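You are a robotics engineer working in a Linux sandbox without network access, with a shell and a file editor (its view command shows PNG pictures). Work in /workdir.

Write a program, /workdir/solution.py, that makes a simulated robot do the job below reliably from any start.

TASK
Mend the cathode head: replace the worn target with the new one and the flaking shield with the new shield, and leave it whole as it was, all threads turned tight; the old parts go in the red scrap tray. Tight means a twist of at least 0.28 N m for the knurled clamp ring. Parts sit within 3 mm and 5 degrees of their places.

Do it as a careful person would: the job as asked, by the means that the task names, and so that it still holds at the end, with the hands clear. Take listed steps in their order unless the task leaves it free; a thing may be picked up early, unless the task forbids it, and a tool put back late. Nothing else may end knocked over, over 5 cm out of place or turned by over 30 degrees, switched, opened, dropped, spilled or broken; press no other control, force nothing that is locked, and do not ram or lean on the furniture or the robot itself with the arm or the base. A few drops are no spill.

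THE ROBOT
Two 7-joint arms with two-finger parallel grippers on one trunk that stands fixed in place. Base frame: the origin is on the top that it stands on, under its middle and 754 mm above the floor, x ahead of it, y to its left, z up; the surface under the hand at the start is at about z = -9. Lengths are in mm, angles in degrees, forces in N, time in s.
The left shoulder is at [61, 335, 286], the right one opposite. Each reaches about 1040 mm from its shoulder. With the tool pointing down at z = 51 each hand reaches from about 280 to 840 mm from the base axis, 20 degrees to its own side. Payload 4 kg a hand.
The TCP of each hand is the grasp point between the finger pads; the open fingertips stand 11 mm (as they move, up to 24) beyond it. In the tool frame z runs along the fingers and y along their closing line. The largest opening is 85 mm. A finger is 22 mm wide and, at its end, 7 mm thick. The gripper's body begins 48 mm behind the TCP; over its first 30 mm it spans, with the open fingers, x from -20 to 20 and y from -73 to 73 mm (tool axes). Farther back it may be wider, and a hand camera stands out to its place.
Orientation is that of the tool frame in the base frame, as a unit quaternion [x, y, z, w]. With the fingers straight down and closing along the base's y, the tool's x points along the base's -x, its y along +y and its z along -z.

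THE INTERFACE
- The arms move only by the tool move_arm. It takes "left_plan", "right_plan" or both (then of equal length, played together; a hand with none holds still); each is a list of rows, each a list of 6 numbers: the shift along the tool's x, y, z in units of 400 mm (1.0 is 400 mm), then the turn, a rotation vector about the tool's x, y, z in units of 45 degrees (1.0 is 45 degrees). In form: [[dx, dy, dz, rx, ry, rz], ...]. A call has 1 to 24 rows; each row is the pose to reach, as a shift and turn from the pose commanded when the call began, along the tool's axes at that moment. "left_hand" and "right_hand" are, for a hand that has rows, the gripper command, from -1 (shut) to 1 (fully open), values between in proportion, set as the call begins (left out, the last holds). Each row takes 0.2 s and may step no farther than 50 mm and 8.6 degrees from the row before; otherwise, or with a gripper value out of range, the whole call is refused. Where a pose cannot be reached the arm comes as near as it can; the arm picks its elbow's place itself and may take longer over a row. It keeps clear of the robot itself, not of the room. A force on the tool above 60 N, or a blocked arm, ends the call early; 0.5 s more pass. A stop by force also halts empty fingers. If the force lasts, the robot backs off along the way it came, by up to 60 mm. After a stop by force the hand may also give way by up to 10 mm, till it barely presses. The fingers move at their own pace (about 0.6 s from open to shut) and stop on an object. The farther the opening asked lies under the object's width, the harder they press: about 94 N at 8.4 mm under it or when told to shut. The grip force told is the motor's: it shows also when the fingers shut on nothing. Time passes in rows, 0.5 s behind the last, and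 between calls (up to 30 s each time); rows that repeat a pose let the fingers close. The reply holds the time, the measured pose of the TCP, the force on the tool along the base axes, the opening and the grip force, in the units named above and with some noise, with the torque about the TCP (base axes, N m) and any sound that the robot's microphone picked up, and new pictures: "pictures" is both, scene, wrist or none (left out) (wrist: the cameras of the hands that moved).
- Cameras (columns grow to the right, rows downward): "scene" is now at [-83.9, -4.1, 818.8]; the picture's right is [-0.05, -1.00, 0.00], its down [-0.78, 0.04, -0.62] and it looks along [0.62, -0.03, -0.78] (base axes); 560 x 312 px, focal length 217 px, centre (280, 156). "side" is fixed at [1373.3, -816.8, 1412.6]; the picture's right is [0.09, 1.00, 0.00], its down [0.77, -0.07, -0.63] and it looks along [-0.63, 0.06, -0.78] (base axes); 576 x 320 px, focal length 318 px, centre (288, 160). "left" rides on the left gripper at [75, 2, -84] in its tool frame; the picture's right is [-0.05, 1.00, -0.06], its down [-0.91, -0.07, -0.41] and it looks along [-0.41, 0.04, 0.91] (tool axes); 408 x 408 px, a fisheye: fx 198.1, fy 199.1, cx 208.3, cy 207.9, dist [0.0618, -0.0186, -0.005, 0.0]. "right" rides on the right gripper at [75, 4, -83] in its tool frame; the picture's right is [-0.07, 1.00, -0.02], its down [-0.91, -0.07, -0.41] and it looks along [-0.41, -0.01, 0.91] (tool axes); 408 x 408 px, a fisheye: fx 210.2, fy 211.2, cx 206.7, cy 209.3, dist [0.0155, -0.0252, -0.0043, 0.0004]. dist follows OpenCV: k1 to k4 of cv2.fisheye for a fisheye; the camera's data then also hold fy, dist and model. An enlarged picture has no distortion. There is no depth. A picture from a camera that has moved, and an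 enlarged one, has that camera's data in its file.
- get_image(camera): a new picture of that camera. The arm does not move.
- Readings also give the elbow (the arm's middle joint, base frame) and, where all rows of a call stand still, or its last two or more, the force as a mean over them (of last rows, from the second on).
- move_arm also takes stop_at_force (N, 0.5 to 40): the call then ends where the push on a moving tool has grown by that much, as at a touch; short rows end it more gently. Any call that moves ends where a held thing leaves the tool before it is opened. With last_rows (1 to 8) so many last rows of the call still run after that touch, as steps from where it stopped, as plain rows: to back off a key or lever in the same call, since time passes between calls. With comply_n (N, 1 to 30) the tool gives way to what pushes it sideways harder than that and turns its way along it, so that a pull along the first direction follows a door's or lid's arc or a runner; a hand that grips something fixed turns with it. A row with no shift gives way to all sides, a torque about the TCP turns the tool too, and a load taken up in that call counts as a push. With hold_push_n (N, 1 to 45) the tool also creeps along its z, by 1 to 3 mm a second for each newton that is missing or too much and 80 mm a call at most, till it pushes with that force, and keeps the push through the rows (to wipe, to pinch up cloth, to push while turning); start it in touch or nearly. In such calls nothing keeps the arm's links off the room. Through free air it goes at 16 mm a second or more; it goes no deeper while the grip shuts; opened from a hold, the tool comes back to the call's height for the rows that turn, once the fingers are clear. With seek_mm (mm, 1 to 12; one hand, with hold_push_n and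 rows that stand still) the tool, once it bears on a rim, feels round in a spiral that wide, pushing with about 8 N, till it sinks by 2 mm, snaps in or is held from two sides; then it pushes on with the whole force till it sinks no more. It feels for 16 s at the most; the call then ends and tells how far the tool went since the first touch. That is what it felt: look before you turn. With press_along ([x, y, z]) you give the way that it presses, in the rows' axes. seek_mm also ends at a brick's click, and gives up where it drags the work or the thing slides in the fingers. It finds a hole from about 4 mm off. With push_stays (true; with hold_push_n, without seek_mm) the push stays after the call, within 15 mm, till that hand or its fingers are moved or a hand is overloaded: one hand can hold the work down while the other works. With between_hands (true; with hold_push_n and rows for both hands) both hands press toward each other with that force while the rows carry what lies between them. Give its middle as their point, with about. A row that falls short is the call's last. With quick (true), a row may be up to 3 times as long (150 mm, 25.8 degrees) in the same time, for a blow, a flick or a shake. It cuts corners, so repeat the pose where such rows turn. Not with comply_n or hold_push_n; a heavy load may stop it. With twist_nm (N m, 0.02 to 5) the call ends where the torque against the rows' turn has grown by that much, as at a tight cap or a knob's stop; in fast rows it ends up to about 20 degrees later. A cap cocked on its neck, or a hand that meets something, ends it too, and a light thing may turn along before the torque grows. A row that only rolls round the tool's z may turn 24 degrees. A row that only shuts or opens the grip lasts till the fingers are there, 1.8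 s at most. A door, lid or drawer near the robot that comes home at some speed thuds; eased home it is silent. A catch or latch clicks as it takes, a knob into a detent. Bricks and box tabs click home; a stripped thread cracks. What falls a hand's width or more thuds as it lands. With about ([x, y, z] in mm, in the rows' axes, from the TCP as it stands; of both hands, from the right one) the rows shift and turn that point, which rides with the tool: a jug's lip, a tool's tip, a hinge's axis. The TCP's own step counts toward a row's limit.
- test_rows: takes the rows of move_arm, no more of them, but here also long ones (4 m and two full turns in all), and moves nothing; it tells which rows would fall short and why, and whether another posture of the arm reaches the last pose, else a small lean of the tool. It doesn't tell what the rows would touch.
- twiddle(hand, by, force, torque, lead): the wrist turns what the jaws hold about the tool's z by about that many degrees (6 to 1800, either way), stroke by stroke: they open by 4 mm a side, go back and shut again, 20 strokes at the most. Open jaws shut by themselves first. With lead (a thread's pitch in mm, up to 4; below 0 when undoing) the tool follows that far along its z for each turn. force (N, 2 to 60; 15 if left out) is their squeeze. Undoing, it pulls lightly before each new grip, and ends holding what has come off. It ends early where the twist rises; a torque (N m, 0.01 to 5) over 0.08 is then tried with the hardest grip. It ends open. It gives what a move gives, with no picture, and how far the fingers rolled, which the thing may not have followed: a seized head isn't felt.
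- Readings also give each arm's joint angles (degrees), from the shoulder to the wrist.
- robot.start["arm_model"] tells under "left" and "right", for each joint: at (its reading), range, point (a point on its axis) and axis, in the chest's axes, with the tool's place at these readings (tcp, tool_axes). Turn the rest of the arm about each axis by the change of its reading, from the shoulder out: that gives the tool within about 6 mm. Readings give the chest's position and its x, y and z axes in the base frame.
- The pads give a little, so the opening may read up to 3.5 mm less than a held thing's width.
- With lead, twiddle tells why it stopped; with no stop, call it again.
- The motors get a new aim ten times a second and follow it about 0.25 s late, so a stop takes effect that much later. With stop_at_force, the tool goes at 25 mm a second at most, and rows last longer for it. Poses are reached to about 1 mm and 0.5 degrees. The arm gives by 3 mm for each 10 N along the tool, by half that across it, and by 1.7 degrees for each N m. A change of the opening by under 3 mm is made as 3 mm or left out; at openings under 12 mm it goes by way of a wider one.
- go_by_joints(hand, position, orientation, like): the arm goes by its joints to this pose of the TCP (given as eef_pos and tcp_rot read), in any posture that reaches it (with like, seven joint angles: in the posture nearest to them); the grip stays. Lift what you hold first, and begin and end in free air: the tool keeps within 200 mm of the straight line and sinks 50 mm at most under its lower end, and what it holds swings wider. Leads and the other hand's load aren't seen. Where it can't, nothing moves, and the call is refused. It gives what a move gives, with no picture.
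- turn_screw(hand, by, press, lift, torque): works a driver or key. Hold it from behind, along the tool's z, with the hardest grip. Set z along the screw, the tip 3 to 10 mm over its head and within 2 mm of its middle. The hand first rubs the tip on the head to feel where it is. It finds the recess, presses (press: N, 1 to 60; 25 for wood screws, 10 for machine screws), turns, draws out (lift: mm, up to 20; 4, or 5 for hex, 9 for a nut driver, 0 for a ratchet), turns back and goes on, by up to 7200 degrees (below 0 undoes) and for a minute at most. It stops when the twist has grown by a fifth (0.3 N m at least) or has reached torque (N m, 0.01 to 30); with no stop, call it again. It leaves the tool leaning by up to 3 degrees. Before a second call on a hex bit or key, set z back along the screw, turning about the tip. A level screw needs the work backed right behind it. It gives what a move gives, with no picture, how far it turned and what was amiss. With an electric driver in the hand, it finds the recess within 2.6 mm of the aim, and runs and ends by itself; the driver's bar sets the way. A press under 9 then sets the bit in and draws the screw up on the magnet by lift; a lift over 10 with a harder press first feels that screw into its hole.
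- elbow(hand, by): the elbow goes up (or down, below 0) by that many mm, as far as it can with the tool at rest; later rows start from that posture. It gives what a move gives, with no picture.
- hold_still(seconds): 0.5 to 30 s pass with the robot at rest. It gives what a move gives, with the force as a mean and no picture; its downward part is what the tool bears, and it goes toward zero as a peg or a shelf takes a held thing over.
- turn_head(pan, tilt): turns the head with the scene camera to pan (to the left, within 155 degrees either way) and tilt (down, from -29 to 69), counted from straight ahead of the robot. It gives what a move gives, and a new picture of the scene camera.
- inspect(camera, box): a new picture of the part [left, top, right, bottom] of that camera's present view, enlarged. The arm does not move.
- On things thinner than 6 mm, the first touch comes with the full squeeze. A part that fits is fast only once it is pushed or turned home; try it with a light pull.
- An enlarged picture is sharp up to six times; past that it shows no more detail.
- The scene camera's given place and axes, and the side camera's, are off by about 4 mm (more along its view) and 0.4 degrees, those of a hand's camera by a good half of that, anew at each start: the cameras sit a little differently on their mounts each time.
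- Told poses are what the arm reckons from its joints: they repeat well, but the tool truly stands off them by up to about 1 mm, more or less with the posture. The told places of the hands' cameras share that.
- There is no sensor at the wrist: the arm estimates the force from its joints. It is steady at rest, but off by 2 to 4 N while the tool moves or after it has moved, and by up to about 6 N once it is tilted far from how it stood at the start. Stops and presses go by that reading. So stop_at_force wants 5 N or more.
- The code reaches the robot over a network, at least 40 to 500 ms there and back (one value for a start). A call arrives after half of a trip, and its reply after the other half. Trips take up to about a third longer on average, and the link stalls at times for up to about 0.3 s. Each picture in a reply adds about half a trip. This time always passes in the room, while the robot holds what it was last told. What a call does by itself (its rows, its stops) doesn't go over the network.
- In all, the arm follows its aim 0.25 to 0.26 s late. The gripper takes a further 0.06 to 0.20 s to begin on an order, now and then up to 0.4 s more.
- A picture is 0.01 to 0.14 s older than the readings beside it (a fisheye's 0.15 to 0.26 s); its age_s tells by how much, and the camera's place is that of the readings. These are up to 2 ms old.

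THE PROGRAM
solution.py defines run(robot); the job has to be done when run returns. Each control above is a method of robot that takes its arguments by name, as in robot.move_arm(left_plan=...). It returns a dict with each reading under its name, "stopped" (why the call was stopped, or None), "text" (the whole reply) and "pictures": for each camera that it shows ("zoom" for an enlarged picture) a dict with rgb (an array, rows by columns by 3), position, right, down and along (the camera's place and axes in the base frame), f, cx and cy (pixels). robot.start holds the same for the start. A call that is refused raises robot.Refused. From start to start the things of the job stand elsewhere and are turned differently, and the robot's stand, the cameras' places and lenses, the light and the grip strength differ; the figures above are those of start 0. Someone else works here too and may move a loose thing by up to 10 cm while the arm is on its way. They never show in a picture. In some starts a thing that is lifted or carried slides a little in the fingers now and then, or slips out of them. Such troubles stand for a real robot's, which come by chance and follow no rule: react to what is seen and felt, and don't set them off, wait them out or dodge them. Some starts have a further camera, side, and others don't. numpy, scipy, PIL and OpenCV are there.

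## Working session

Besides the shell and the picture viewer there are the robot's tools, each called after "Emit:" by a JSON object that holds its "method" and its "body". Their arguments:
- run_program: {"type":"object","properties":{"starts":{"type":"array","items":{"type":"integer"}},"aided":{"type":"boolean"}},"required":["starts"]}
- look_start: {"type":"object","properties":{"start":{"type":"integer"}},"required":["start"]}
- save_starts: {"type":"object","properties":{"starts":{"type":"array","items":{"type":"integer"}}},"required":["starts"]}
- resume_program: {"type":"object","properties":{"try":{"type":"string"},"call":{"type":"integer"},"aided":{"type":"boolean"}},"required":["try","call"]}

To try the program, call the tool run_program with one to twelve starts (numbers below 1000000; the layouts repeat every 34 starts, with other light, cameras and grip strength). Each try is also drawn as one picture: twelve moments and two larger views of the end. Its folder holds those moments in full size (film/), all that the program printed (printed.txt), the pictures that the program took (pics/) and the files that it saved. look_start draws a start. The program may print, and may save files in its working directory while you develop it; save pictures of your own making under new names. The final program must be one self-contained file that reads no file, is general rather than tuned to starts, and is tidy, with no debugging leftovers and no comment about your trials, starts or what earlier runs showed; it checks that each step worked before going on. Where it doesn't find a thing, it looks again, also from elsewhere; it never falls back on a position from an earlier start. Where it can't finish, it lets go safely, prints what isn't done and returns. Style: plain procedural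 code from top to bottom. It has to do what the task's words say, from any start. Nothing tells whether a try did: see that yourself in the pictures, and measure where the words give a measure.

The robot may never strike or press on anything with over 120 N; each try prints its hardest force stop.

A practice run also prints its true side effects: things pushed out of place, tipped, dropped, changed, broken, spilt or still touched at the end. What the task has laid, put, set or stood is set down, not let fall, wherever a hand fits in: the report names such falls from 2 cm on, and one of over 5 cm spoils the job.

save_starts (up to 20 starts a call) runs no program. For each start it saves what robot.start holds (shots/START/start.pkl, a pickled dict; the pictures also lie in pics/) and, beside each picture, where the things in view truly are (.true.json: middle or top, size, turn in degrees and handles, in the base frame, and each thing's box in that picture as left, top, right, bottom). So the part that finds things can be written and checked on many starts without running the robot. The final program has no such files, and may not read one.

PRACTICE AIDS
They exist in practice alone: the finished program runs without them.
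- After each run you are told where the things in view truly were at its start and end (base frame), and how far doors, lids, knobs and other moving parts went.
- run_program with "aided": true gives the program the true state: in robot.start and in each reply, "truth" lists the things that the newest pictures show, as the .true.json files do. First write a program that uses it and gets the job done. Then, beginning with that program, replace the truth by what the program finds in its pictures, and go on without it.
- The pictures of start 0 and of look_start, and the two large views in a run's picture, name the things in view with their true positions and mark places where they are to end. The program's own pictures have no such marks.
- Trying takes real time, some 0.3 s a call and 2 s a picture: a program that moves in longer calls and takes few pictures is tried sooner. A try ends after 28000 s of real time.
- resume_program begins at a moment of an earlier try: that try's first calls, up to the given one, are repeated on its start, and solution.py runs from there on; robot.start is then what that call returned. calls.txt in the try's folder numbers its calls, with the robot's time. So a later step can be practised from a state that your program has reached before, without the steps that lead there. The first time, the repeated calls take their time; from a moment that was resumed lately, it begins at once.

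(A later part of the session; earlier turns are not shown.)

```bash
cd /workdir && cat src/c_look.py src/d_plan.py
```

```text
# Heights over the flange at scale 1: of each part's top in its place, and of the post's rim.
SEATS = {"flaking shield": 45.1, "new shield": 45.1, "clamp ring": 40.1, "worn target": 37.0, "new target": 37.0}
POST_TOP, POST_RADIUS, BOARD_THICKNESS, TRAY_FLOOR, TRAY_RIM = 28.0, 21.0, 8.5, 4.0, 20.0


def begin(robot):
    start = robot.start
    W.clear()
    W.update(robot=robot, reply=start, parked=set(), lens={}, mount={}, shoulder={}, aim={}, trim={}, at={},
             scale=1.0, balance=np.ones(3), floor=0.0, hand=None, held=None, surveys=0, heard="", twist=0.0,
             mounted={"flaking shield", "clamp ring", "worn target"}, clinging={"clamp ring"}, unseen=set())
    for hand in HANDS:
        p, R = W["aim"][hand] = pose(hand)
        joints = np.array(start["arm_model"][hand]["point"], float)
        W["shoulder"][hand] = np.array(start["chest position"], float) + flat(joints[0]) + joints[1][2] * UP
        lens = W["lens"][hand] = start["pictures"][hand]
        W["mount"][hand] = (R.T @ (lens["position"] - p), R.T @ axes_of(lens))


def loose_parts(but):
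    return sorted(set(W["at"]) - W["mounted"] - {"head", but})


def top_of(name):
    return W["at"][name][0]


def record(name, top, axis):
    W["at"][name] = (top, axis)
    W["unseen"].discard(name)
    if name == "head":
        W["at"].update({part: (top + axis * SEATS[part] * W["scale"], axis) for part in W["mounted"]})


def on_board(name, place):
    """Where a part's top is when it stands on the board at this place."""
    return flat(place) + (W["floor"] + shape(name, "height")) * UP


def survey():
    """Enlarged pictures of the bench from the scene camera, which looks another way each time."""
    for hand in HANDS:
        park(hand)
    pan, tilt = ((-8, 56), (4, 52), (-24, 60), (18, 58))[W["surveys"] % 4]
    W["surveys"] += 1
    W["lens"]["scene"] = note(W["robot"].turn_head(pan=pan, tilt=tilt))["pictures"]["scene"]
    rows, columns = W["lens"]["scene"]["rgb"].shape[:2]
    boxes = [np.array([u, v, u + 1 / 3, v + 1 / 3]) * [columns, rows, columns, rows]
             for v in (0.08, 0.33, 0.58) for u in (0.2, 0.47)]
    pictures = [W["robot"].inspect(camera="scene", box=box.astype(int).tolist())["pictures"]["zoom"] for box in boxes]
    if not W["trim"]:
        pixels = np.concatenate([picture["rgb"][::4, ::4].reshape(-1, 3) for picture in pictures])
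        white = np.median(pixels[pixels.min(1) >= np.percentile(pixels.min(1), 80)], 0)
        W["balance"] = white.mean() / white
    return [view_of(picture, "scene") for picture in pictures]


def trays_in(views, near, reach):
    heights = [W["floor"], W["floor"] + TRAY_RIM]
    return [box for thin in (True, False) for box in patches(views, "red", near, reach, heights, 2.5, thin)
            if 58 < box["half"][0] < 115 and 40 < box["half"][1] < 85]


def likeliest_place(views, name):
    """Where the scene camera most likely shows this part standing, as (merit, top), in a list of one or none."""
    near, axes = on_board(name, W["board"]["middle"]), cone(UP, 0 if name == "head" else 12)
    places = [(quality - max(outside(W["board"], top), 0) / 700, top) for view in views
              for top, axis, quality in recognise(view, name, (near, UP), grid(520, 3.0), axes, 3.0, 0.4)
              if abs(top[2] - near[2]) < 30 and axis[2] > 0.85 and (name == "head" or apart(top, top_of("head")) > 85)]
    return sorted(places, key=lambda place: -place[0])[:1]


def kit_on(views, board):
    """Records roughly where the head, the tray and the new parts are, if this is the board that bears them."""
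    W["board"], heads = board, []
    trays = [tray for tray in trays_in(views, board["middle"], 500) if outside(board, tray["middle"]) < 100]
    if not trays:
        return False
    for W["scale"] in (0.94, 0.98, 1.02, 1.06):
        heads += [(merit, top, W["scale"]) for merit, top in likeliest_place(views, "head")]
    if not heads:
        return False
    W["tray"], (_, top, W["scale"]) = trays[0], max(heads, key=lambda f: f[0])
    record("head", top, UP)
    for name in ("new target", "new shield"):
        for _, place in likeliest_place(views, name):
            record(name, place, UP)
        W["unseen"].add(name)
    return True


def find_kit():
    for _ in range(4):
        views = survey()
        for board in patches(views, "blue", 600 * heading(0), 850, [W["floor"]], 4.0):
            if 200 < board["half"][0] < 550 and 90 < board["half"][1] < 260 and kit_on(views, board):
                return
    raise Stuck("the head or the scrap tray is nowhere to be seen")


def close_up(hand, point, radius):
    """An enlarged picture from a hand's camera of the ball of this radius round the point."""
    (p, R), (offset, axes), lens = pose(hand), W["mount"][hand], W["lens"][hand]
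    q = (point - p - R @ offset) @ R @ axes
    off = np.arctan2(np.hypot(q[0], q[1]), q[2])
    bent = off * np.polyval(np.r_[lens["dist"][::-1], 1], off ** 2)
    middle = [lens["cx"], lens["cy"]] + lens["f"] * bent * unit(q[:2])
    half = np.clip(lens["f"] * np.arctan2(radius, np.linalg.norm(q)), 34, 135)
    u, v = np.clip(middle, half + 25, lens["rgb"].shape[0] - half - 25)
    reply = W["robot"].inspect(camera=hand, box=[int(u - half), int(v - half), int(u + half), int(v + half)])
    return view_of(reply["pictures"]["zoom"], hand)


def from_afar(point, radius):
    """An enlarged picture from the scene camera of the ball of this radius round the point."""
    lens = W["lens"]["scene"]
    q = (point - lens["position"]) @ axes_of(lens)
    half = max(lens["f"] * radius / q[2], 26)
    middle = q[:2] / q[2] * lens["f"] + [lens["cx"], lens["cy"]]
    u, v = np.clip(middle, half, np.array(lens["rgb"].shape[1::-1]) - half)
    reply = W["robot"].inspect(camera="scene", box=[int(u - half), int(v - half), int(u + half), int(v + half)])
    return view_of(reply["pictures"]["zoom"], "scene")


def still_there(hand, name):
    """Whether the scene camera, or else the hand's, shows a part where it was last seen."""
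    top, axis = W["at"][name]
    for look in (lambda: from_afar(top, 70), lambda: close_up(hand, top, 55)):
        found = recognise(look(), name, (top, axis), grid(15, 3.0), axis[None], 3.0, 0.4)
        if any(apart(f[0], top) < 16 for f in found):
            return True
    return False


def has_room(name, middles):
    """For each of these places of a part's middle, whether it is clear of the post and of the other parts."""
    taken = [middle_of(other, *W["at"][other]) for other in loose_parts(name)]
    taken += [top_of(other) for other in loose_parts(name)]
    if "target" in name:
        taken += [top_of("head") + height * UP for height in (-10, 6)]
    return np.all([np.linalg.norm(middles - place, axis=1) > 22 * W["scale"] for place in taken], 0)


def may_stand(name, top, axis, slack):
    """Whether a part could stand so: on something, and much askew only on the head or the tray."""
    middle = middle_of(name, top, axis)
    from_head, by_tray = apart(middle, top_of("head")), outside(W["tray"], middle) < 25
    over = middle[2] - half_height(name, axis) - W["floor"]
    highest = 58 if from_head < 45 else 20 if from_head < 100 or by_tray else 0
    level = angle(axis, UP) < (45 if highest else 24)
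    return level and -BOARD_THICKNESS - 9 - slack < over < highest + slack and np.all(has_room(name, middle[None]))


def spot_in(view, name, guess, reach):
    """Records the part's pose if the picture shows it within reach of the guess."""
    slack = 6 + 0.03 * np.linalg.norm(guess[0] - view["p"]) + 22 * (W["hand"] not in W["trim"])
    if name == "head":
        found = [f for f in recognise(view, name, guess, grid(reach, 3.0), UP[None], 3.0, 0.3)
                 if -slack < f[0][2] - on_board(name, f[0])[2] < slack + 12]
    else:
        step, least = (2.5, 0.55) if reach < 60 else (3.0, 0.62)
        found = [f for f in recognise(view, name, guess, grid(reach, step), cone(guess[1], 24), step, least)
                 if may_stand(name, f[0], f[1], slack) and not shows_bore(view, name, *f[:2])]
    if found:
        record(name, *found[0][:2])
    return bool(found)


def spot(hand, name, reach):
    view = close_up(hand, middle_of(name, *W["at"][name]), reach + shape(name, "radius") + shape(name, "height") / 3)
    return spot_in(view, name, W["at"][name], reach)


def resting_poses(views, name, place):
    """The few likeliest poses, as middle and axis, of a part that rests any way up on whatever is near the place."""
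    def dropped(places, axes):
        rim, ends = spokes(axes, 12) * shape(name, "radius"), axes[:, None] * shape(name, "height") / 2
        beside, above = gaps((places[:, None] + np.hstack([rim + ends, rim - ends])).reshape(-1, 3), name)
        return places - np.where(beside < 0, above, np.inf).min(0).reshape(-1, 24).min(1)[:, None] * UP

    places, axes = flat(place) + grid(170, 4.0), cone(UP, 96)
    places, axes = np.repeat(places, len(axes), 0), np.tile(axes, (len(places), 1))
    middles = in_lots(dropped, places, axes)
    starts = best_few(body_scores(views, name, middles, axes, 4.0) * has_room(name, middles), middles, axes, 4.0, 24)
    fits = [fit_body(views, name, *start) for start in starts]
    poses = []
    for score, middle, axis in sorted(fits, key=lambda f: -f[0]):
        if score > 0.3 and np.all(has_room(name, middle[None])) and all(apart(middle, f[0]) > 25 for f in poses):
            poses.append((middle, axis))
    return poses[:3]


def rise(hand):
    """Takes the hand straight up till it is over all that stands on the board."""
    p = W["aim"][hand][0]
    if p[2] < W["floor"] + 95:
        go(hand, flat(p) + (W["floor"] + 100) * UP, step=15)


def look_down_on(hand, point, side=0):
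    """Aims the hand's camera at the point from high up: from above it, or aslant from one side or the other."""
    rise(hand)
    if wound_up(hand):
        park(hand)
    outward = bearing(point - shoulder(hand))
    aside = heading(outward + side * (135 if apart(point, shoulder(hand)) > 420 else 45)) * 300 * abs(side)
    p = high_over(hand, point + aside - 50 * heading(outward))
    R = frame(bearing(p - shoulder(hand)))
    for _ in range(3):
        R = turn(swing(R[:, 2], unit(point - p - R @ W["mount"][hand][0]))) @ R
    go(hand, p, R, rest=3)


def three_views(hand, point, radius):
    views = []
    for side in (1, 0, -1):
        look_down_on(hand, point, side)
        views.append(close_up(hand, point, radius))
    return views


def search(hand, name, place):
    """Records the pose of a part that lies near the place, any way up, if close pictures from three sides agree."""
    half = shape(name, "height") / 2
    for hint in resting_poses(three_views(hand, place, 195), name, place):
        views = three_views(hand, hint[0], 70)
        score, middle, axis = fit_body(views, name, *hint)
        view = max(views, key=lambda view: abs(axis @ unit(view["p"] - middle)))
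        axis = axis * np.sign(axis @ (view["p"] - middle))
        face = middle + half * axis
        if score > 0.4:
            if not any(np.linalg.norm(f[0] - face) < 15 and not shows_bore(view, name, *f[:2])
                       for f in recognise(view, name, (face, axis), grid(2, 1.5), axis[None], 1.5)):
                axis = -axis
            record(name, middle + half * axis, axis)
            return True
    return False


def sight(hand, name):
    """Finds a thing from high up: standing near where it was last seen, or else anywhere on or round the board."""
    board, places = W["board"], []
    if name in W["at"]:
        top, axis = W["at"][name]
        look_down_on(hand, top)
        if axis[2] > 0.7 and (spot(hand, name, 40) or spot(hand, name, 130)):
            return
        places = [flat(top)]
    places += [board["middle"] + along * heading(board["bearing"]) + across * heading(board["bearing"] + 90)
               for along in (0, -240, 240) for across in (0, -240, 240)]
    for place in sorted(places, key=lambda place: apart(place, places[0])):
        top = on_board(name, place)
        if name == "head":
            look_down_on(hand, top)
            if spot_in(close_up(hand, top, 250), name, (top, UP), 175) and spot(hand, name, 20):
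                return
        elif search(hand, name, top):
            return
    raise Stuck(f"the {name} is nowhere to be seen")


def sight_tray(hand):
    for side in (0, 0, 1, -1):
        look_down_on(hand, W["tray"]["middle"], side)
        trays = trays_in([close_up(hand, W["tray"]["middle"], 215)], W["tray"]["middle"], 260)
        if trays:
            W["tray"] = trays[0]
            return
        W["tray"] = (trays_in(survey(), W["board"]["middle"], 600) + [W["tray"]])[0]
    raise Stuck("the scrap tray is nowhere to be seen")


def calibrate(hand):
    """Finds the parts' size and the true place of a hand's camera from the flange's seal, and feels its height."""
    sight(hand, "head")
    azimuth, sights = bearing(top_of("head") - shoulder(hand)), []
    for back, height, roll in ((70, 220, 0), (12, 100, -110), (12, 100, 110), (12, 100, 0)):
        place = on_board("head", top_of("head")) - back * heading(azimuth) + height * UP
        go(hand, place, frame(azimuth + roll), width=85, rest=4)
        view = close_up(hand, top_of("head"), 92)
        if not spot_in(view, "head", W["at"]["head"], 20):
            raise Setback("the head is no longer where it was seen")
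        sights.append((view, trace(view, SHAPES["head"]["circles"], *W["at"]["head"], 1.0)))
    start, scale = top_of("head"), W["scale"]

    def residuals(x):
        errors = [misfit(trimmed(v, x[:6]), edges, start + x[6:9], UP, scale * (1 + x[9] / 100)) for v, edges in sights]
        return np.concatenate(errors), 0.02

    x = np.zeros(10)
    for tolerance in (8.0, 3.0, 1.0, 0.5):
        x = solve(residuals, x, np.array([3, 3, 4, 0.3, 0.3, 0.3, 30, 30, 30, 6.0]), tolerance)
    if np.percentile(np.abs(residuals(x)[0]), 90) > 0.8:
        raise Setback("the views of the head disagree")
    white = np.median(face_pixels(view, "head", start[None], UP[None], 24)[0], 0)
    top, W["scale"] = start + x[6:9], scale * (1 + x[9] / 100)
    edge = top - 59 * W["scale"] * heading(azimuth) + tip(0) * UP
    go(hand, edge + 70 * UP, width=0, rest=2)
    go(hand, edge + 24 * UP, step=20)
    if not go(hand, edge - 26 * UP, step=2, stop_at_force=6):
        raise Setback("the flange was not felt")
    higher = pose(hand)[0][2] - edge[2]
    W["trim"][hand] = np.r_[x[:3] + higher * UP @ view["R"], x[3:6]]
    W["balance"] = W["balance"] * white.mean() / white
    W["floor"] = top[2] + higher - shape("head", "height")
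    record("head", top + higher * UP, UP)
    rise(hand)


def persist(step, *arguments):
    """Does a step, and does it anew after a setback."""
    for _ in range(6):
        try:
            return step(*arguments)
        except Setback as setback:
            reason = str(setback)
            print("Trying again:", reason)
    raise Stuck(reason)


def use(hand):
    """Makes this the working hand, with the other one out of the way."""
    park(partner(hand))
    W["hand"] = hand
    if hand not in W["trim"]:
        persist(calibrate, hand)
    return hand


# How far under a part's top the pads' line crosses its axis, and how far the fingertips reach on from there.
GRIPS = {"flaking shield": (14.0, 12.0), "new shield": (12.0, 12.0), "clamp ring": (7.5, 8.0),
         "worn target": (3.0, 3.5), "new target": (3.0, 3.5)}
PLAY = 13.0


def hand_points(width):
    """Points on the outside of the fingers, the gripper and the camera, in the tool's axes."""
    w, end = width / 2, tip(width)
    layers = [(11, w, end), (11, w + 7, end), (11, w, end - 15), (11, w + 12, end - 15), (12, w + 18, end - 30),
              (20, w + 8, end - 40), (20, w + 28, end - 40), (20, w + 33, -35), (20, 66, -50), (20, 30, -50)]
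    points = [(x * half, side * y, z) for half, y, z in layers for x in (-1, -0.5, 0, 0.5, 1) for side in (-1, 1)]
    return np.array(points + [(x, y, -68) for x in (-42, 42, 70, 100) for y in (-25, 0, 25)], float)


def gaps(points, without, doubt=0.0):
    """How far each point lies beside, and how far above, each known thing; the last two are the board and the bench.
    A part that is no longer seen in its place may be as far off as doubt."""
    floor = W["floor"]
    posts = [(top_of("head") + POST_TOP * W["scale"] * UP, POST_RADIUS * W["scale"])]
    for name, (top, axis) in W["at"].items():
        if name != without:
            radius = np.hypot(shape(name, "radius"), shape(name, "height") * np.hypot(axis[0], axis[1]) / 2)
            radius += doubt * (name in W["unseen"])
            posts.append((middle_of(name, top, axis) + half_height(name, axis) * UP, radius))
    beside = [np.hypot(points[:, 0] - top[0], points[:, 1] - top[1]) - radius for top, radius in posts]
    beside += [np.abs(outside(W["tray"], points) + 2) - 3, outside(W["board"], points) - 4, np.full(len(points), -99.0)]
    tops = [top[2] for top, _ in posts] + [floor + TRAY_RIM, floor, floor - BOARD_THICKNESS]
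    return np.array(beside), points[:, 2] - np.array(tops)[:, None]


def awkwardness(hand, name, p, R):
    """The cost of a pose of the hand round a part: out of reach, rolled far, or near other things."""
    width, length, roll = 2 * shape(name, "radius"), np.linalg.norm(to_wrist(hand, p, R)), abs(roll_of(hand, p, R))
    beside, above = gaps(p + np.vstack([hand_points(width), hand_points(width + PLAY)]) @ R.T, name)
    room = np.maximum(beside, 4 * above).min()
    strain = max(length - REACH[1] + 3, REACH[0] + 3 - length, 0)
    rolling = roll / 12 + max(roll - 135, 0) + 5 * max(roll - 165, 0)
    return 60 * (strain > 0) + strain + rolling + 2 * max(8 - room, 0) + 8 * max(-room, 0)


def grip_pose(name, top, axis, R):
    """The pose, turned from R as little as may be, in which the fingers close across a part and end short of its foot."""
    depth, beyond = np.array(GRIPS[name]) * W["scale"]
    half, middle = shape(name, "height") / 2, middle_of(name, top, axis)
    R = turn(swing(R[:, 1], unit(R[:, 1] - axis * (axis @ R[:, 1])))) @ R
    end_on, side_on = -axis @ R[:, 2], abs(axis @ R[:, 0])
    tips = middle + axis * (half - depth) * np.clip(2 * end_on, -1, 1) + max(beyond, 9 * side_on) * R[:, 2]
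    if abs(end_on) > 0.5:
        near_end = axis * np.sign(end_on)
        too_deep = max((3.7 if end_on > 0 else 2.2) + 11 * side_on - half - (tips - middle) @ near_end, 0)
        slide = min(2 * too_deep, 4)
        tips = tips + np.copysign(slide, R[:, 0] @ near_end) * R[:, 0] + (too_deep - slide * side_on) * near_end
    return tips - tip(2 * shape(name, "radius")) * R[:, 2], R


def pitch_of(axis):
    """How far the hand leans from a part's axis, which is given in the tool's axes."""
    return float(np.degrees(np.arctan2(axis[0], -axis[2])))


def tilt_cost(name, goal, tilt):
    """The cost of letting a part go while it is tilted by so much. On the board it may be turned up in two goes."""
    if tilt < 0.5:
        return 0.0
    if goal == "head":
        return 200 + tilt
    if goal == "tray":
        return 2 + min(tilt, 180 - tilt, abs(tilt - 90) + 8) * shape(name, "height") / 25
    if tilt < np.degrees(np.arctan2(2 * shape(name, "radius"), shape(name, "height"))) - 22:
        return 2 + 0.4 * tilt
    return 50 + 2 * abs(tilt - 90) if abs(tilt - 90) < 6 else 200 + tilt


def plan_placing(hand, name, held, goal, top):
    """The cost and the pose of the best way to put a held part where its top would be if it stood upright."""
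    pitch, best = pitch_of(held[1]), (np.inf,)
    upright = turn(swing(turn([0, pitch, 0]) @ held[1], -UP)) @ turn([0, pitch, 0])
    leans = [lean for lean in [wrap(pitch + 90 * k) for k in range(4)] + list(range(-35, 56, 5)) if -36 <= lean <= 58]
    for cost, lean, roll in sorted((tilt_cost(name, goal, abs(wrap(pitch - lean))) + abs(roll) / 12, lean, roll)
                                   for lean in leans for roll in range(-120, 121, 15)):
        if cost < best[0]:
            R = frame(bearing(top - shoulder(hand)) + roll, lean - pitch) @ upright
            p = top + (half_height(name, R @ held[1]) - shape(name, "height")) * UP - R @ middle_of(name, *held)
            cost += awkwardness(hand, name, p + 5 * (lean != wrap(pitch)) * UP, R) - abs(roll) / 12
            best = min(best, (cost, p, R), key=lambda choice: choice[0])
    return best


def plan_grip(hand, name, goal):
    """The cost and the pose of the best grip on a part that is to go on the head, in the tray or on the board."""
    (top, axis), place, onward, choices = W["at"][name], place_for(hand, name, goal), {}, []
    if name in W["clinging"]:
        return 10 * apart(top, shoulder(hand)), *grip_pose(name, top, UP, frame(bearing(top - shoulder(partner(hand)))))
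    for lean in range(-33, 58, 3):
        for roll in range(-165, 166, 15):
            p, R = grip_pose(name, top, axis, frame(bearing(top - shoulder(hand)) + roll, lean))
            choices.append((awkwardness(hand, name, p, R) + abs(lean) / 20, p, R))
    best = (np.inf,)
    for cost, p, R in sorted(choices, key=lambda choice: choice[0]):
        pitch = 3 * round(pitch_of(R.T @ axis) / 3)
        cost += min(abs(pitch) * 5 / shape(name, "height"), 20)
        if cost < best[0]:
            if pitch not in onward:
                onward[pitch] = plan_placing(hand, name, (R.T @ (top - p), R.T @ axis), goal, place)[0]
            best = min(best, (cost + onward[pitch], p, R), key=lambda choice: choice[0])
    return best


def route(hand, p, R, width):
    """Poses that lead to this one, or to just above it, over what stands in the way.
    A load is carried low, but with room to slide in the fingers."""
    start, points, name, margin = W["aim"][hand], hand_points(opening(hand)), None, 9
    poses = [start] + line(hand, p, R, 14.0 if W["held"] else 28.0)
    if width is not None:
        points = np.vstack([points, hand_points(width)])
    if W["held"]:
        name, top, axis = W["held"]
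        rim = top + np.vstack([spokes(axis, 12), np.zeros(3)]) * shape(name, "radius")
        points = np.vstack([points, rim, rim - axis * shape(name, "height")])
        margin = max(margin, sum(GRIPS[name]) - 3)
    heights = []
    for k, (q, Q) in enumerate(poses):
        beside, above = gaps(q + points @ Q.T, name, 100 * bool(W["held"]))
        lift = max(margin - above[beside < 14].min(), 16 - above[-2].min())
        heights.append(q[2] + (lift if W["held"] and 0 < k < len(poses) - 1 else max(lift, 0)))
    count = np.arange(len(poses))
    heights = (np.array(heights) - (14 if W["held"] else 30) * np.abs(count[:, None] - count)).max(1)
    poses = [(flat(q) + z * UP, within_reach(hand, flat(q) + z * UP, Q)) for (q, Q), z in zip(poses, heights)]
    return line(hand, *poses[0], 12.0) + poses[1:] + poses[-1:] * 4


def travel(hand, p, R, width=None):
    stopped = play(hand, route(hand, p, R, width), width)
    if not stopped and wound_up(hand):
        rise(hand)
        park(hand)
        stopped = play(hand, route(hand, p, R, width), width)
    return stopped


def room_round(places, name):
    """How far a part at each of these places would be from the nearest other one."""
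    return np.min([np.linalg.norm((places - top)[:, :2], axis=1) - shape(other, "radius")
                   for other, (top, _) in W["at"].items() if other != name], 0) - shape(name, "radius")


def place_in_tray(hand, name):
    """The first part goes to the tray's far end, so that the leaning hand has room for the second."""
    places = on_board(name, W["tray"]["middle"]) + TRAY_FLOOR * UP + grid(90, 3.0)
    far = np.linalg.norm((places - shoulder(hand))[:, :2], axis=1)
    merit = np.minimum(-outside(W["tray"], places) - shape(name, "radius"), 19) - 0.4 * np.maximum(far - 965, 0)
    merit += np.minimum(room_round(places, name), 10) + 0.3 * np.minimum(room_round(places, name), 36)
    if name == "flaking shield":
        merit += 0.05 * far + 0.15 * np.abs((places - W["tray"]["middle"]) @ heading(W["tray"]["bearing"]))
    else:
        merit -= 0.05 * far
    return places[merit.argmax()]


def place_aside(hand, name):
    """A free place on the board, near the head and in easy reach."""
    places = on_board(name, top_of("head")) + grid(320, 8.0)
    far = np.linalg.norm((places - shoulder(hand))[:, :2], axis=1)
    room = np.minimum(room_round(places, name), outside(W["tray"], places) - shape(name, "radius"))
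    merit = np.minimum(room, 55) + np.minimum(-outside(W["board"], places), 85) * 0.8
    merit -= 0.1 * np.linalg.norm(places - top_of("head"), axis=1) + np.maximum(far - 690, 0) + np.maximum(290 - far, 0)
    return places[merit.argmax()]


def seat_of(name):
    return top_of("head") + W["at"]["head"][1] * SEATS[name] * W["scale"]


def place_for(hand, name, goal):
    return seat_of(name) if goal == "head" else place_in_tray(hand, name) if goal == "tray" else place_aside(hand, name)
```

```bash
cd /workdir && cat src/e_handle.py src/f_ring.py src/g_run.py
```

```text
def held_pose(hand):
    (p, R), (_, top, axis) = pose(hand), W["held"]
    return p + R @ top, R @ axis


def check_hold(hand):
    name = W["held"][0]
    if W["reply"][hand + "_grip_force"] < 8 or abs(opening(hand) - 2 * shape(name, "radius")) > 3.6:
        record(name, on_board(name, held_pose(hand)[0]), UP)
        record("head", *W["at"]["head"])
        W["held"] = None
        fingers(hand, 2 * shape(name, "radius") + PLAY)
        raise Setback(f"the {name} is not in the fingers")


def measure_hold(hand):
    """Looks how the part sits in the fingers, where its top shows."""
    check_hold(hand)
    name, guess, (p, R) = W["held"][0], held_pose(hand), pose(hand)
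    view = close_up(hand, guess[0], shape(name, "radius") + 14)
    axes = np.array([turn(R[:, 1] * pitch) @ guess[1] for pitch in range(-40, 41, 8)])
    for top, axis, _ in recognise(view, name, guess, grid(18, 2.0) @ R[:, [0, 2, 1]].T, axes, 2.0, 0.5):
        between = abs((top - p) @ R[:, 1]) < 4 and abs(axis @ R[:, 1]) < 0.2
        if between and np.linalg.norm(top - guess[0]) < 25 and angle(axis, guess[1]) < 45:
            W["held"] = (name, R.T @ (top - p), R.T @ axis)
            return True
    return False


def ease(hand, p, R, point=np.zeros(3), step=8.0, **options):
    """Moves so that this point of the tool arrives truly, making up for what the arm is off its aim by just now."""
    (p0, R0), (p1, R1) = W["aim"][hand], pose(hand)
    return go(hand, p + flat(p0 + R0 @ point - p1 - R1 @ point), R, step, **options)


def clear_of(name, p, R, margin):
    """From a grip on the part, the place above it where the fingertips clear it by this margin."""
    lowest = p[2] + (hand_points(2 * shape(name, "radius")) @ R[2]).min()
    highest = middle_of(name, *W["at"][name])[2] + half_height(name, W["at"][name][1])
    return p + unit(UP - R[:, 1] * R[2, 1]) * (highest - lowest + margin)


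def locate(name):
    """Looks where a part is now, and first for the others that may have been moved."""
    for other in sorted(W["unseen"] - {name}):
        sight(W["hand"], other)
    if name not in W["mounted"]:
        sight(W["hand"], name)
    elif np.linalg.norm(pose(W["hand"])[0] - top_of(name)) > 150 or not spot(W["hand"], "head", 12):
        sight(W["hand"], "head")


def choose_hand(name, goal):
    return min((plan_grip(hand, name, goal)[0] + 25 * (hand != W["hand"]), hand) for hand in HANDS)


def fetch(hand, name, goal):
    """Takes hold of a part, in a grip that suits where it is to go, and lifts it clear."""
    width = 2 * shape(name, "radius")
    if hand != W["hand"]:
        use(hand)
        locate(name)
    for _ in range(5):
        (top, axis), (_, p, R) = W["at"][name], plan_grip(hand, name, goal)
        travel(hand, clear_of(name, p, R, 22), R, width + PLAY)
        if angle(axis, UP) < 24 and not spot(hand, name, 16):
            locate(name)
        elif np.linalg.norm(top_of(name) - top) < 7 and angle(W["at"][name][1], axis) < 8:
            break
    else:
        raise Setback(f"the {name} could not be made out from close by")
    top, axis = W["at"][name]
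    axis = UP if angle(axis, UP) < 8 else axis
    p, R = grip_pose(name, top, axis, R)
    go(hand, clear_of(name, p, R, 5), R, step=8)
    if ease(hand, p, R, step=4, stop_at_force=8) and np.linalg.norm(pose(hand)[0] - p) > 2.5:
        W["unseen"].update(loose_parts(name))
        raise Setback(f"the fingers met something on the way to the {name}")
    fingers(hand, width - (7.5 if "shield" in name else 5.0))
    p, R = pose(hand)
    W["held"] = (name, R.T @ (top - p) * [1, 0, 1], R.T @ axis)
    check_hold(hand)
    if name in W["clinging"]:
        pull_off(hand, name)
    elif name in W["mounted"]:
        draw_off(hand, name)
    else:
        go(hand, W["aim"][hand][0] + 16 * UP, step=8, rest=2)
    measure_hold(hand)


def draw_off(hand, name):
    """Lifts a part off the head, rocking it under a light pull if it clings, and feels that the head stays behind."""
    (start, R), low = W["aim"][hand], pose(hand)[0][2]
    rocks = [(0, 0)] + [(0, 2.5), (0, -2.5), (2.5, 0), (-2.5, 0), (0, 5), (0, -5), (5, 0), (-5, 0)] * ("shield" in name)
    for x, y in rocks:
        go(hand, start + 5 * UP, turn(x * np.cross(UP, R[:, 1]) + y * R[:, 1]) @ R, step=2, rest=3, lag=9)
        if pose(hand)[0][2] > low + 3.5:
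            break
    caught = go(hand, start + 12 * UP, R, step=2, rest=2, stop_at_force=10)
    check_hold(hand)
    if caught or pose(hand)[0][2] < low + 9 or W["reply"][hand + "_wrist_force"][2] < -10:
        go(hand, start, R, step=2)
        release(hand)
        W["clinging"].add(name)
        raise Setback(f"the {name} still holds on to the head")
    W["mounted"].discard(name)
    go(hand, start + (shape(name, "height") + 4) * UP, step=6, rest=2)


def pin_head(hand):
    """Leaves the shut fingers pressing on the flange beside the shield. Gives the places on their way out."""
    choices = []
    for aside in range(-20, 21, 10):
        azimuth = bearing(top_of("head") - shoulder(hand)) + aside
        point = top_of("head") - (shape("flaking shield", "radius") + 12) * heading(azimuth) + 4 * UP
        R = frame(azimuth, 38) @ turn([0, 0, -90 if hand == "left" else 90])
        R = within_reach(hand, point - tip(0) * R[:, 2], R)
        p = point - tip(0) * R[:, 2]
        room = np.maximum(*gaps(p + hand_points(0)[40:] @ R.T, "flaking shield")).min()
        choices.append((min(room, 10) - abs(aside) / 20, p, R))
    _, p, R = max(choices, key=lambda choice: choice[0])
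    away = p - 130 * R[:, 2] + 30 * UP
    go(hand, away + 120 * UP, R, width=0)
    go(hand, away, R, step=25)
    go(hand, p - 12 * R[:, 2] + 8 * UP, R, step=15, rest=2)
    go(hand, p + 6 * UP, R, step=4, rest=1)
    go(hand, p - 10 * UP, R, step=2, stop_at_force=6)
    play(hand, [W["aim"][hand]] * 6, hold_push_n=42, push_stays=True, press_along=(-R[2]).tolist())
    return [p + 14 * UP] * 3 + [away]


def pull_off(hand, name):
    """Pulls harder and harder on a part that clings, while the other hand holds the head down."""
    fingers(hand, 2 * shape(name, "radius") - 12)
    way_out = pin_head(partner(hand))
    (start, R), W["heard"] = W["aim"][hand], ""
    for height in range(6, 25, 3):
        rocks = [(start + height * UP, turn(1.5 * heading(90 * k)) @ R) for k in range(5)]
        if play(hand, rocks + [(start + height * UP, R)] * 2, lag=30) or "pop" in W["heard"]:
            break
    loose = "pop" in W["heard"] or pose(hand)[0][2] > start[2] + 22
    go(hand, start + 24 * loose * UP, R, step=3)
    for place in way_out:
        go(partner(hand), place, step=8, rest=2)
    park(partner(hand))
    check_hold(hand)
    if not loose:
        release(hand)
        raise Setback(f"the {name} still holds on to the head")
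    W["clinging"].discard(name)
    W["mounted"].discard(name)
    go(hand, start + (shape(name, "height") + 4) * UP, step=6, rest=2)


def release(hand):
    name = W["held"][0]
    record(name, *held_pose(hand))
    W["held"] = None
    fingers(hand, 2 * shape(name, "radius") + PLAY - 3)
    go(hand, clear_of(name, *W["aim"][hand], 24), step=9, rest=3)


def mind_the_way(hand, place):
    """Looks whether the taller loose parts near the way to the place still stand where they did."""
    way = np.linspace(held_pose(hand)[0], place, 12)
    for name in loose_parts(W["held"][0]):
        near = min(apart(p, top_of(name)) for p in way) < 165
        if near and shape(name, "height") > 14 and not still_there(hand, name):
            W["unseen"].add(name)


def carry(hand, goal, place):
    """Brings the held part over its place. Gives the pose in which it would stand there."""
    if apart(held_pose(hand)[0], place) > 15:
        mind_the_way(hand, place)
    for _ in range(3):
        name, *held = W["held"]
        _, p, R = plan_placing(hand, name, held, goal, place)
        stopped = travel(hand, p, R)
        measure_hold(hand)
        if not stopped and np.linalg.norm(W["held"][1] - held[0]) < 2 and angle(W["held"][2], held[1]) < 2:
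            break
    return p, R


def move_part(name, goal):
    """Takes a part to the tray or to a free place on the board, lowers it till it is felt to stand, and lets go."""
    hand = choose_hand(name, goal)[1]
    fetch(hand, name, goal)
    set_down(hand, goal)


def set_down(hand, goal):
    p, R = carry(hand, goal, place_for(hand, W["held"][0], goal))
    go(hand, p - 18 * UP, R, step=2.5, stop_at_force=6)
    check_hold(hand)
    release(hand)


def in_tray(name):
    middle = middle_of(name, *W["at"][name])
    over = middle[2] - half_height(name, W["at"][name][1]) - W["floor"]
    return outside(W["tray"], middle) < -8 and over < TRAY_RIM - 5


def scrap(name):
    """Puts an old part in the tray, and looks that it lies there."""
    for _ in range(5):
        sight_tray(W["hand"])
        locate(name)
        if in_tray(name):
            return
        move_part(name, "board" if name in W["clinging"] else "tray")
    raise Stuck(f"the {name} won't stay in the tray")


def seat_error(hand, name):
    """Looks how far a part on the head stands over its place, how far beside it, and how much it is tilted."""
    view = close_up(hand, top_of("head") + 10 * UP, 76)
    if not spot_in(view, "head", W["at"]["head"], 14):
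        raise Setback("the head is no longer where it was seen")
    place, shifts = seat_of(name), np.vstack([grid(6, 1.5) + z * UP for z in (0, 4, 8, 12)])
    found = [f for f in recognise(view, name, (place, UP), shifts, UP[None], 2.0)
             if apart(f[0], place) < 9 and -3 < f[0][2] - place[2] < 16]
    if not found:
        raise Setback(f"the {name} is not seen on the head")
    top, axis, _ = found[0]
    record(name, top, axis)
    return top[2] - place[2], apart(top, place), angle(axis, W["at"]["head"][1])


def lower_onto_head(hand, name, nudge):
    """Centres the held part over the post and lowers it till it bears. Tells how far over its place it stands."""
    for _ in range(4):
        head = top_of("head")
        carry(hand, "head", seat_of(name))
        if not (spot(hand, "head", 12) or spot(hand, "head", 120)):
            sight(hand, "head")
        elif apart(head, top_of("head")) < 4:
            break
    _, top, axis = W["held"]
    place, height, R = seat_of(name), shape(name, "height"), W["aim"][hand][1]
    R = turn(swing(R @ axis, UP)) @ R
    p, foot = place - R @ top, top - axis * height
    clear = (max([POST_TOP] + [SEATS[part] for part in W["mounted"]]) - SEATS[name]) * W["scale"] + height
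    for gap in (5.5, 2.5):
        ease(hand, p + nudge + (clear + gap) * UP, R, foot, step=2)
    ease(hand, p + nudge - 5 * UP, R, foot, step=1.5, stop_at_force=6)
    check_hold(hand)
    return held_pose(hand)[0][2] - place[2]


def mount(name, proud):
    """Puts a part on the head; it has found its way in once it stands less than proud over its place."""
    for _ in range(5):
        locate(name)
        cost, hand = choose_hand(name, "head")
        if cost < 60 and angle(W["at"][name][1], UP) < 40:
            break
        move_part(name, "board")
    fetch(hand, name, "head")
    for nudge in [0 * UP, 0 * UP] + [0.9 * heading(degrees) for degrees in (0, 120, 240)]:
        over = lower_onto_head(hand, name, nudge)
        if over < proud:
            break
    if over > proud + 2.5:
        set_down(hand, "board")
        raise Setback(f"the {name} did not find its way onto the head")
    release(hand)
    over, beside, tilt = seat_error(hand, name)
    if over > proud + 0.2 or beside > 2 or tilt > 2.5:
        raise Setback(f"the {name} does not sit in its place")
    W["mounted"].add(name)


# The thread's pitch in mm, a stroke in degrees, the twist that is aimed at and the least that counts as tight in N m.
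PITCH, STROKE, TWIST, TIGHT = 1.0, 264.0, 0.65, 0.28


def ring_hand():
    """The hand that stands best straight over the head."""
    def cost(hand):
        far = apart(top_of("head"), shoulder(hand))
        return far / 10 + max(far - 720, 238 - far, 0) * 10 + 15 * (hand != W["hand"])

    return use(min(HANDS, key=cost))


def ring_pose(hand, roll):
    return grip_pose("clamp ring", top_of("clamp ring"), UP, frame(bearing(top_of("head") - shoulder(hand)) + roll))


def straddle_ring(hand):
    """Brings the open fingers down on both sides of the ring."""
    locate("clamp ring")
    p, R = ring_pose(hand, 0)
    travel(hand, p + 40 * UP, R, 2 * shape("clamp ring", "radius") + PLAY)
    seat_error(hand, "clamp ring")
    p, R = ring_pose(hand, 0)
    go(hand, p + 21 * UP, R, step=8)
    if ease(hand, p, R, step=4, stop_at_force=8):
        rise(hand)
        raise Setback("the fingers met something on the way to the clamp ring")


def roll_by(hand, degrees, step, lead=0.0, rest=0, **options):
    """Rolls the tool clockwise as seen from above, going down by lead for each turn."""
    p, R = W["aim"][hand]
    turns = np.linspace(0, degrees, int(abs(degrees) / step) + 2)
    poses = [(p - UP * lead * a / 360, R @ turn([0, 0, a])) for a in turns]
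    return play(hand, poses[:1] * 3 * ("hold_push_n" in options) + poses[1:] + poses[-1:] * rest, **options)


def wind_back(hand, roll):
    """Opens the fingers and rolls to where a stroke begins. Tells how far the ring stands over its tight place."""
    fingers(hand, 2 * shape("clamp ring", "radius") + PLAY)
    roll_by(hand, roll_of(hand, *W["aim"][hand]) - roll, 22, rest=4)
    return seat_error(hand, "clamp ring")[0]


def clasp_ring(hand, roll, squeeze):
    """Shuts the fingers on the ring. Tells how hard this grip can press the head down without sliding."""
    ease(hand, *ring_pose(hand, roll))
    fingers(hand, 2 * shape("clamp ring", "radius") - squeeze)
    if abs(opening(hand) - 2 * shape("clamp ring", "radius")) > 3.6:
        fingers(hand, 2 * shape("clamp ring", "radius") + PLAY)
        raise Setback("the clamp ring is not in the fingers")
    return float(np.clip(0.3 * W["reply"][hand + "_grip_force"], 7, 20))


def unscrew_ring():
    """Turns the ring back, pressing the head down to break it loose, till it rises no more."""
    hand = ring_hand()
    straddle_ring(hand)
    over = wind_back(hand, -STROKE / 2)
    for _ in range(14):
        push = clasp_ring(hand, -STROKE / 2, 10)
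        first = 24.0 * (over < 0.4)
        if first:
            roll_by(hand, -first, 3, hold_push_n=push)
        roll_by(hand, first - STROKE, 18, PITCH)
        before, over = over, wind_back(hand, -STROKE / 2)
        if over > 1.5 and over - before < 0.35:
            break
    go(hand, W["aim"][hand][0] + 38 * UP, step=10)


def take_ring_off():
    if "clamp ring" in W["clinging"]:
        unscrew_ring()
        W["clinging"].discard("clamp ring")
    locate("clamp ring")
    move_part("clamp ring", "board")


def wring(hand, push):
    """Twists the clasped ring slowly, pressing the head down, and lets go. The torque drops by the twist it bore."""
    pressed = W["aim"][hand][0][2] - 0.5 * push
    go(hand, flat(W["aim"][hand][0]) + pressed * UP, step=3, rest=1, lag=12)
    if roll_by(hand, 20, 1, lag=12, twist_nm=TWIST):
        go(hand, flat(W["aim"][hand][0]) + pressed * UP, step=3, lag=12)
        roll_by(hand, 1.7, 1, rest=2, lag=12)
    strained = W["reply"][hand + "_torque"][2]
    fingers(hand, 2 * shape("clamp ring", "radius") + PLAY)
    twist = strained - W["reply"][hand + "_torque"][2]
    go(hand, W["aim"][hand][0] + 0.5 * push * UP)
    return twist


def tighten_ring():
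    """Runs the ring down till it stops, then twists it slowly, with the head pressed down, till it is tight."""
    hand, down, firm = ring_hand(), False, 0
    straddle_ring(hand)
    for _ in range(18):
        over = wind_back(hand, STROKE / 2)
        if down and over < 0.6:
            W["twist"] = wring(hand, clasp_ring(hand, STROKE / 2, 12))
            down, firm = W["twist"] > 0.12, firm + (W["twist"] > TIGHT)
            if W["twist"] > 1.5 * TIGHT or firm == 3:
                break
        else:
            push = clasp_ring(hand, STROKE / 2, 5)
            down = roll_by(hand, STROKE, 13.5, PITCH, hold_push_n=push, twist_nm=0.35) or over < 0.6
    go(hand, W["aim"][hand][0] + 42 * UP, step=10)
    if over > 0.6:
        raise Stuck("the clamp ring does not run down its thread")


def snap_shield():
    """Presses on the new shield with both fingertips, harder each time, till it is heard or seen to be home."""
    name, hand, width = "new shield", ring_hand(), 43 * W["scale"]
    locate(name)
    R = frame(bearing(top_of("head") - shoulder(hand)))
    travel(hand, top_of(name) + (tip(width) + 22) * UP, R, 70)
    seat_error(hand, name)
    touch, W["heard"] = top_of(name) + tip(width) * UP, ""
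    go(hand, touch + 7 * UP, step=5, width=width, rest=2)
    ease(hand, touch - 5 * UP, R, step=2, stop_at_force=6)
    for force, rock in ((24, 0), (45, 0), (45, 1.5)):
        if "snap" not in W["heard"]:
            p = W["aim"][hand][0]
            play(hand, [(p, turn(rock * heading(45 * k)) @ R) for k in range(9)] + [(p, R)], hold_push_n=force)
    go(hand, touch + 6 * UP, R, step=3)
    go(hand, touch + 22 * UP, step=6, width=70, rest=3)
    over, beside, tilt = seat_error(hand, name)
    if beside > 2 or tilt > 2.5 or over > 4:
        W["mounted"].discard(name)
        persist(mount, name, 4.0)
    if over > (1.2 if "snap" in W["heard"] else 0.7):
        raise Setback("the new shield has not snapped home")


def stand_back(hand):
    """Sets down what the hand still holds, lets go and takes the hand out of the way."""
    try:
        if W["held"] and hand == W["hand"]:
            set_down(hand, "board")
    except (Setback, W["robot"].Refused) as reason:
        print("While setting down:", reason)
    if W["reply"][hand + "_grip_force"] > 5:
        fingers(hand, opening(hand) + PLAY)
    rise(hand)
    park(hand)


def run(robot):
    begin(robot)
    steps = [("finding the kit", find_kit),
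             ("measuring the head", ring_hand),
             ("scrapping the flaking shield", scrap, "flaking shield"),
             ("taking the clamp ring off", take_ring_off),
             ("scrapping the worn target", scrap, "worn target"),
             ("putting the new target in", mount, "new target", 1.0),
             ("putting the clamp ring on", mount, "clamp ring", 5.0),
             ("tightening the clamp ring", tighten_ring),
             ("putting the new shield on", mount, "new shield", 4.0),
             ("pressing the new shield home", snap_shield),
             ("a last look at the flaking shield", scrap, "flaking shield"),
             ("a last look at the worn target", scrap, "worn target")]
    try:
        while steps:
            persist(*steps[0][1:])
            steps.pop(0)
        print(f"The new parts are on and the old ones in the tray. The clamp ring bore {W['twist']:.2f} N m.")
        if W["twist"] <= TIGHT:
            print("Not done for sure: tightening the clamp ring")
    except (Stuck, robot.Refused) as reason:
        print(f"Stopped because {reason}. Not done:", "; ".join(step[0] for step in steps))
    for hand in HANDS:
        stand_back(hand)
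```

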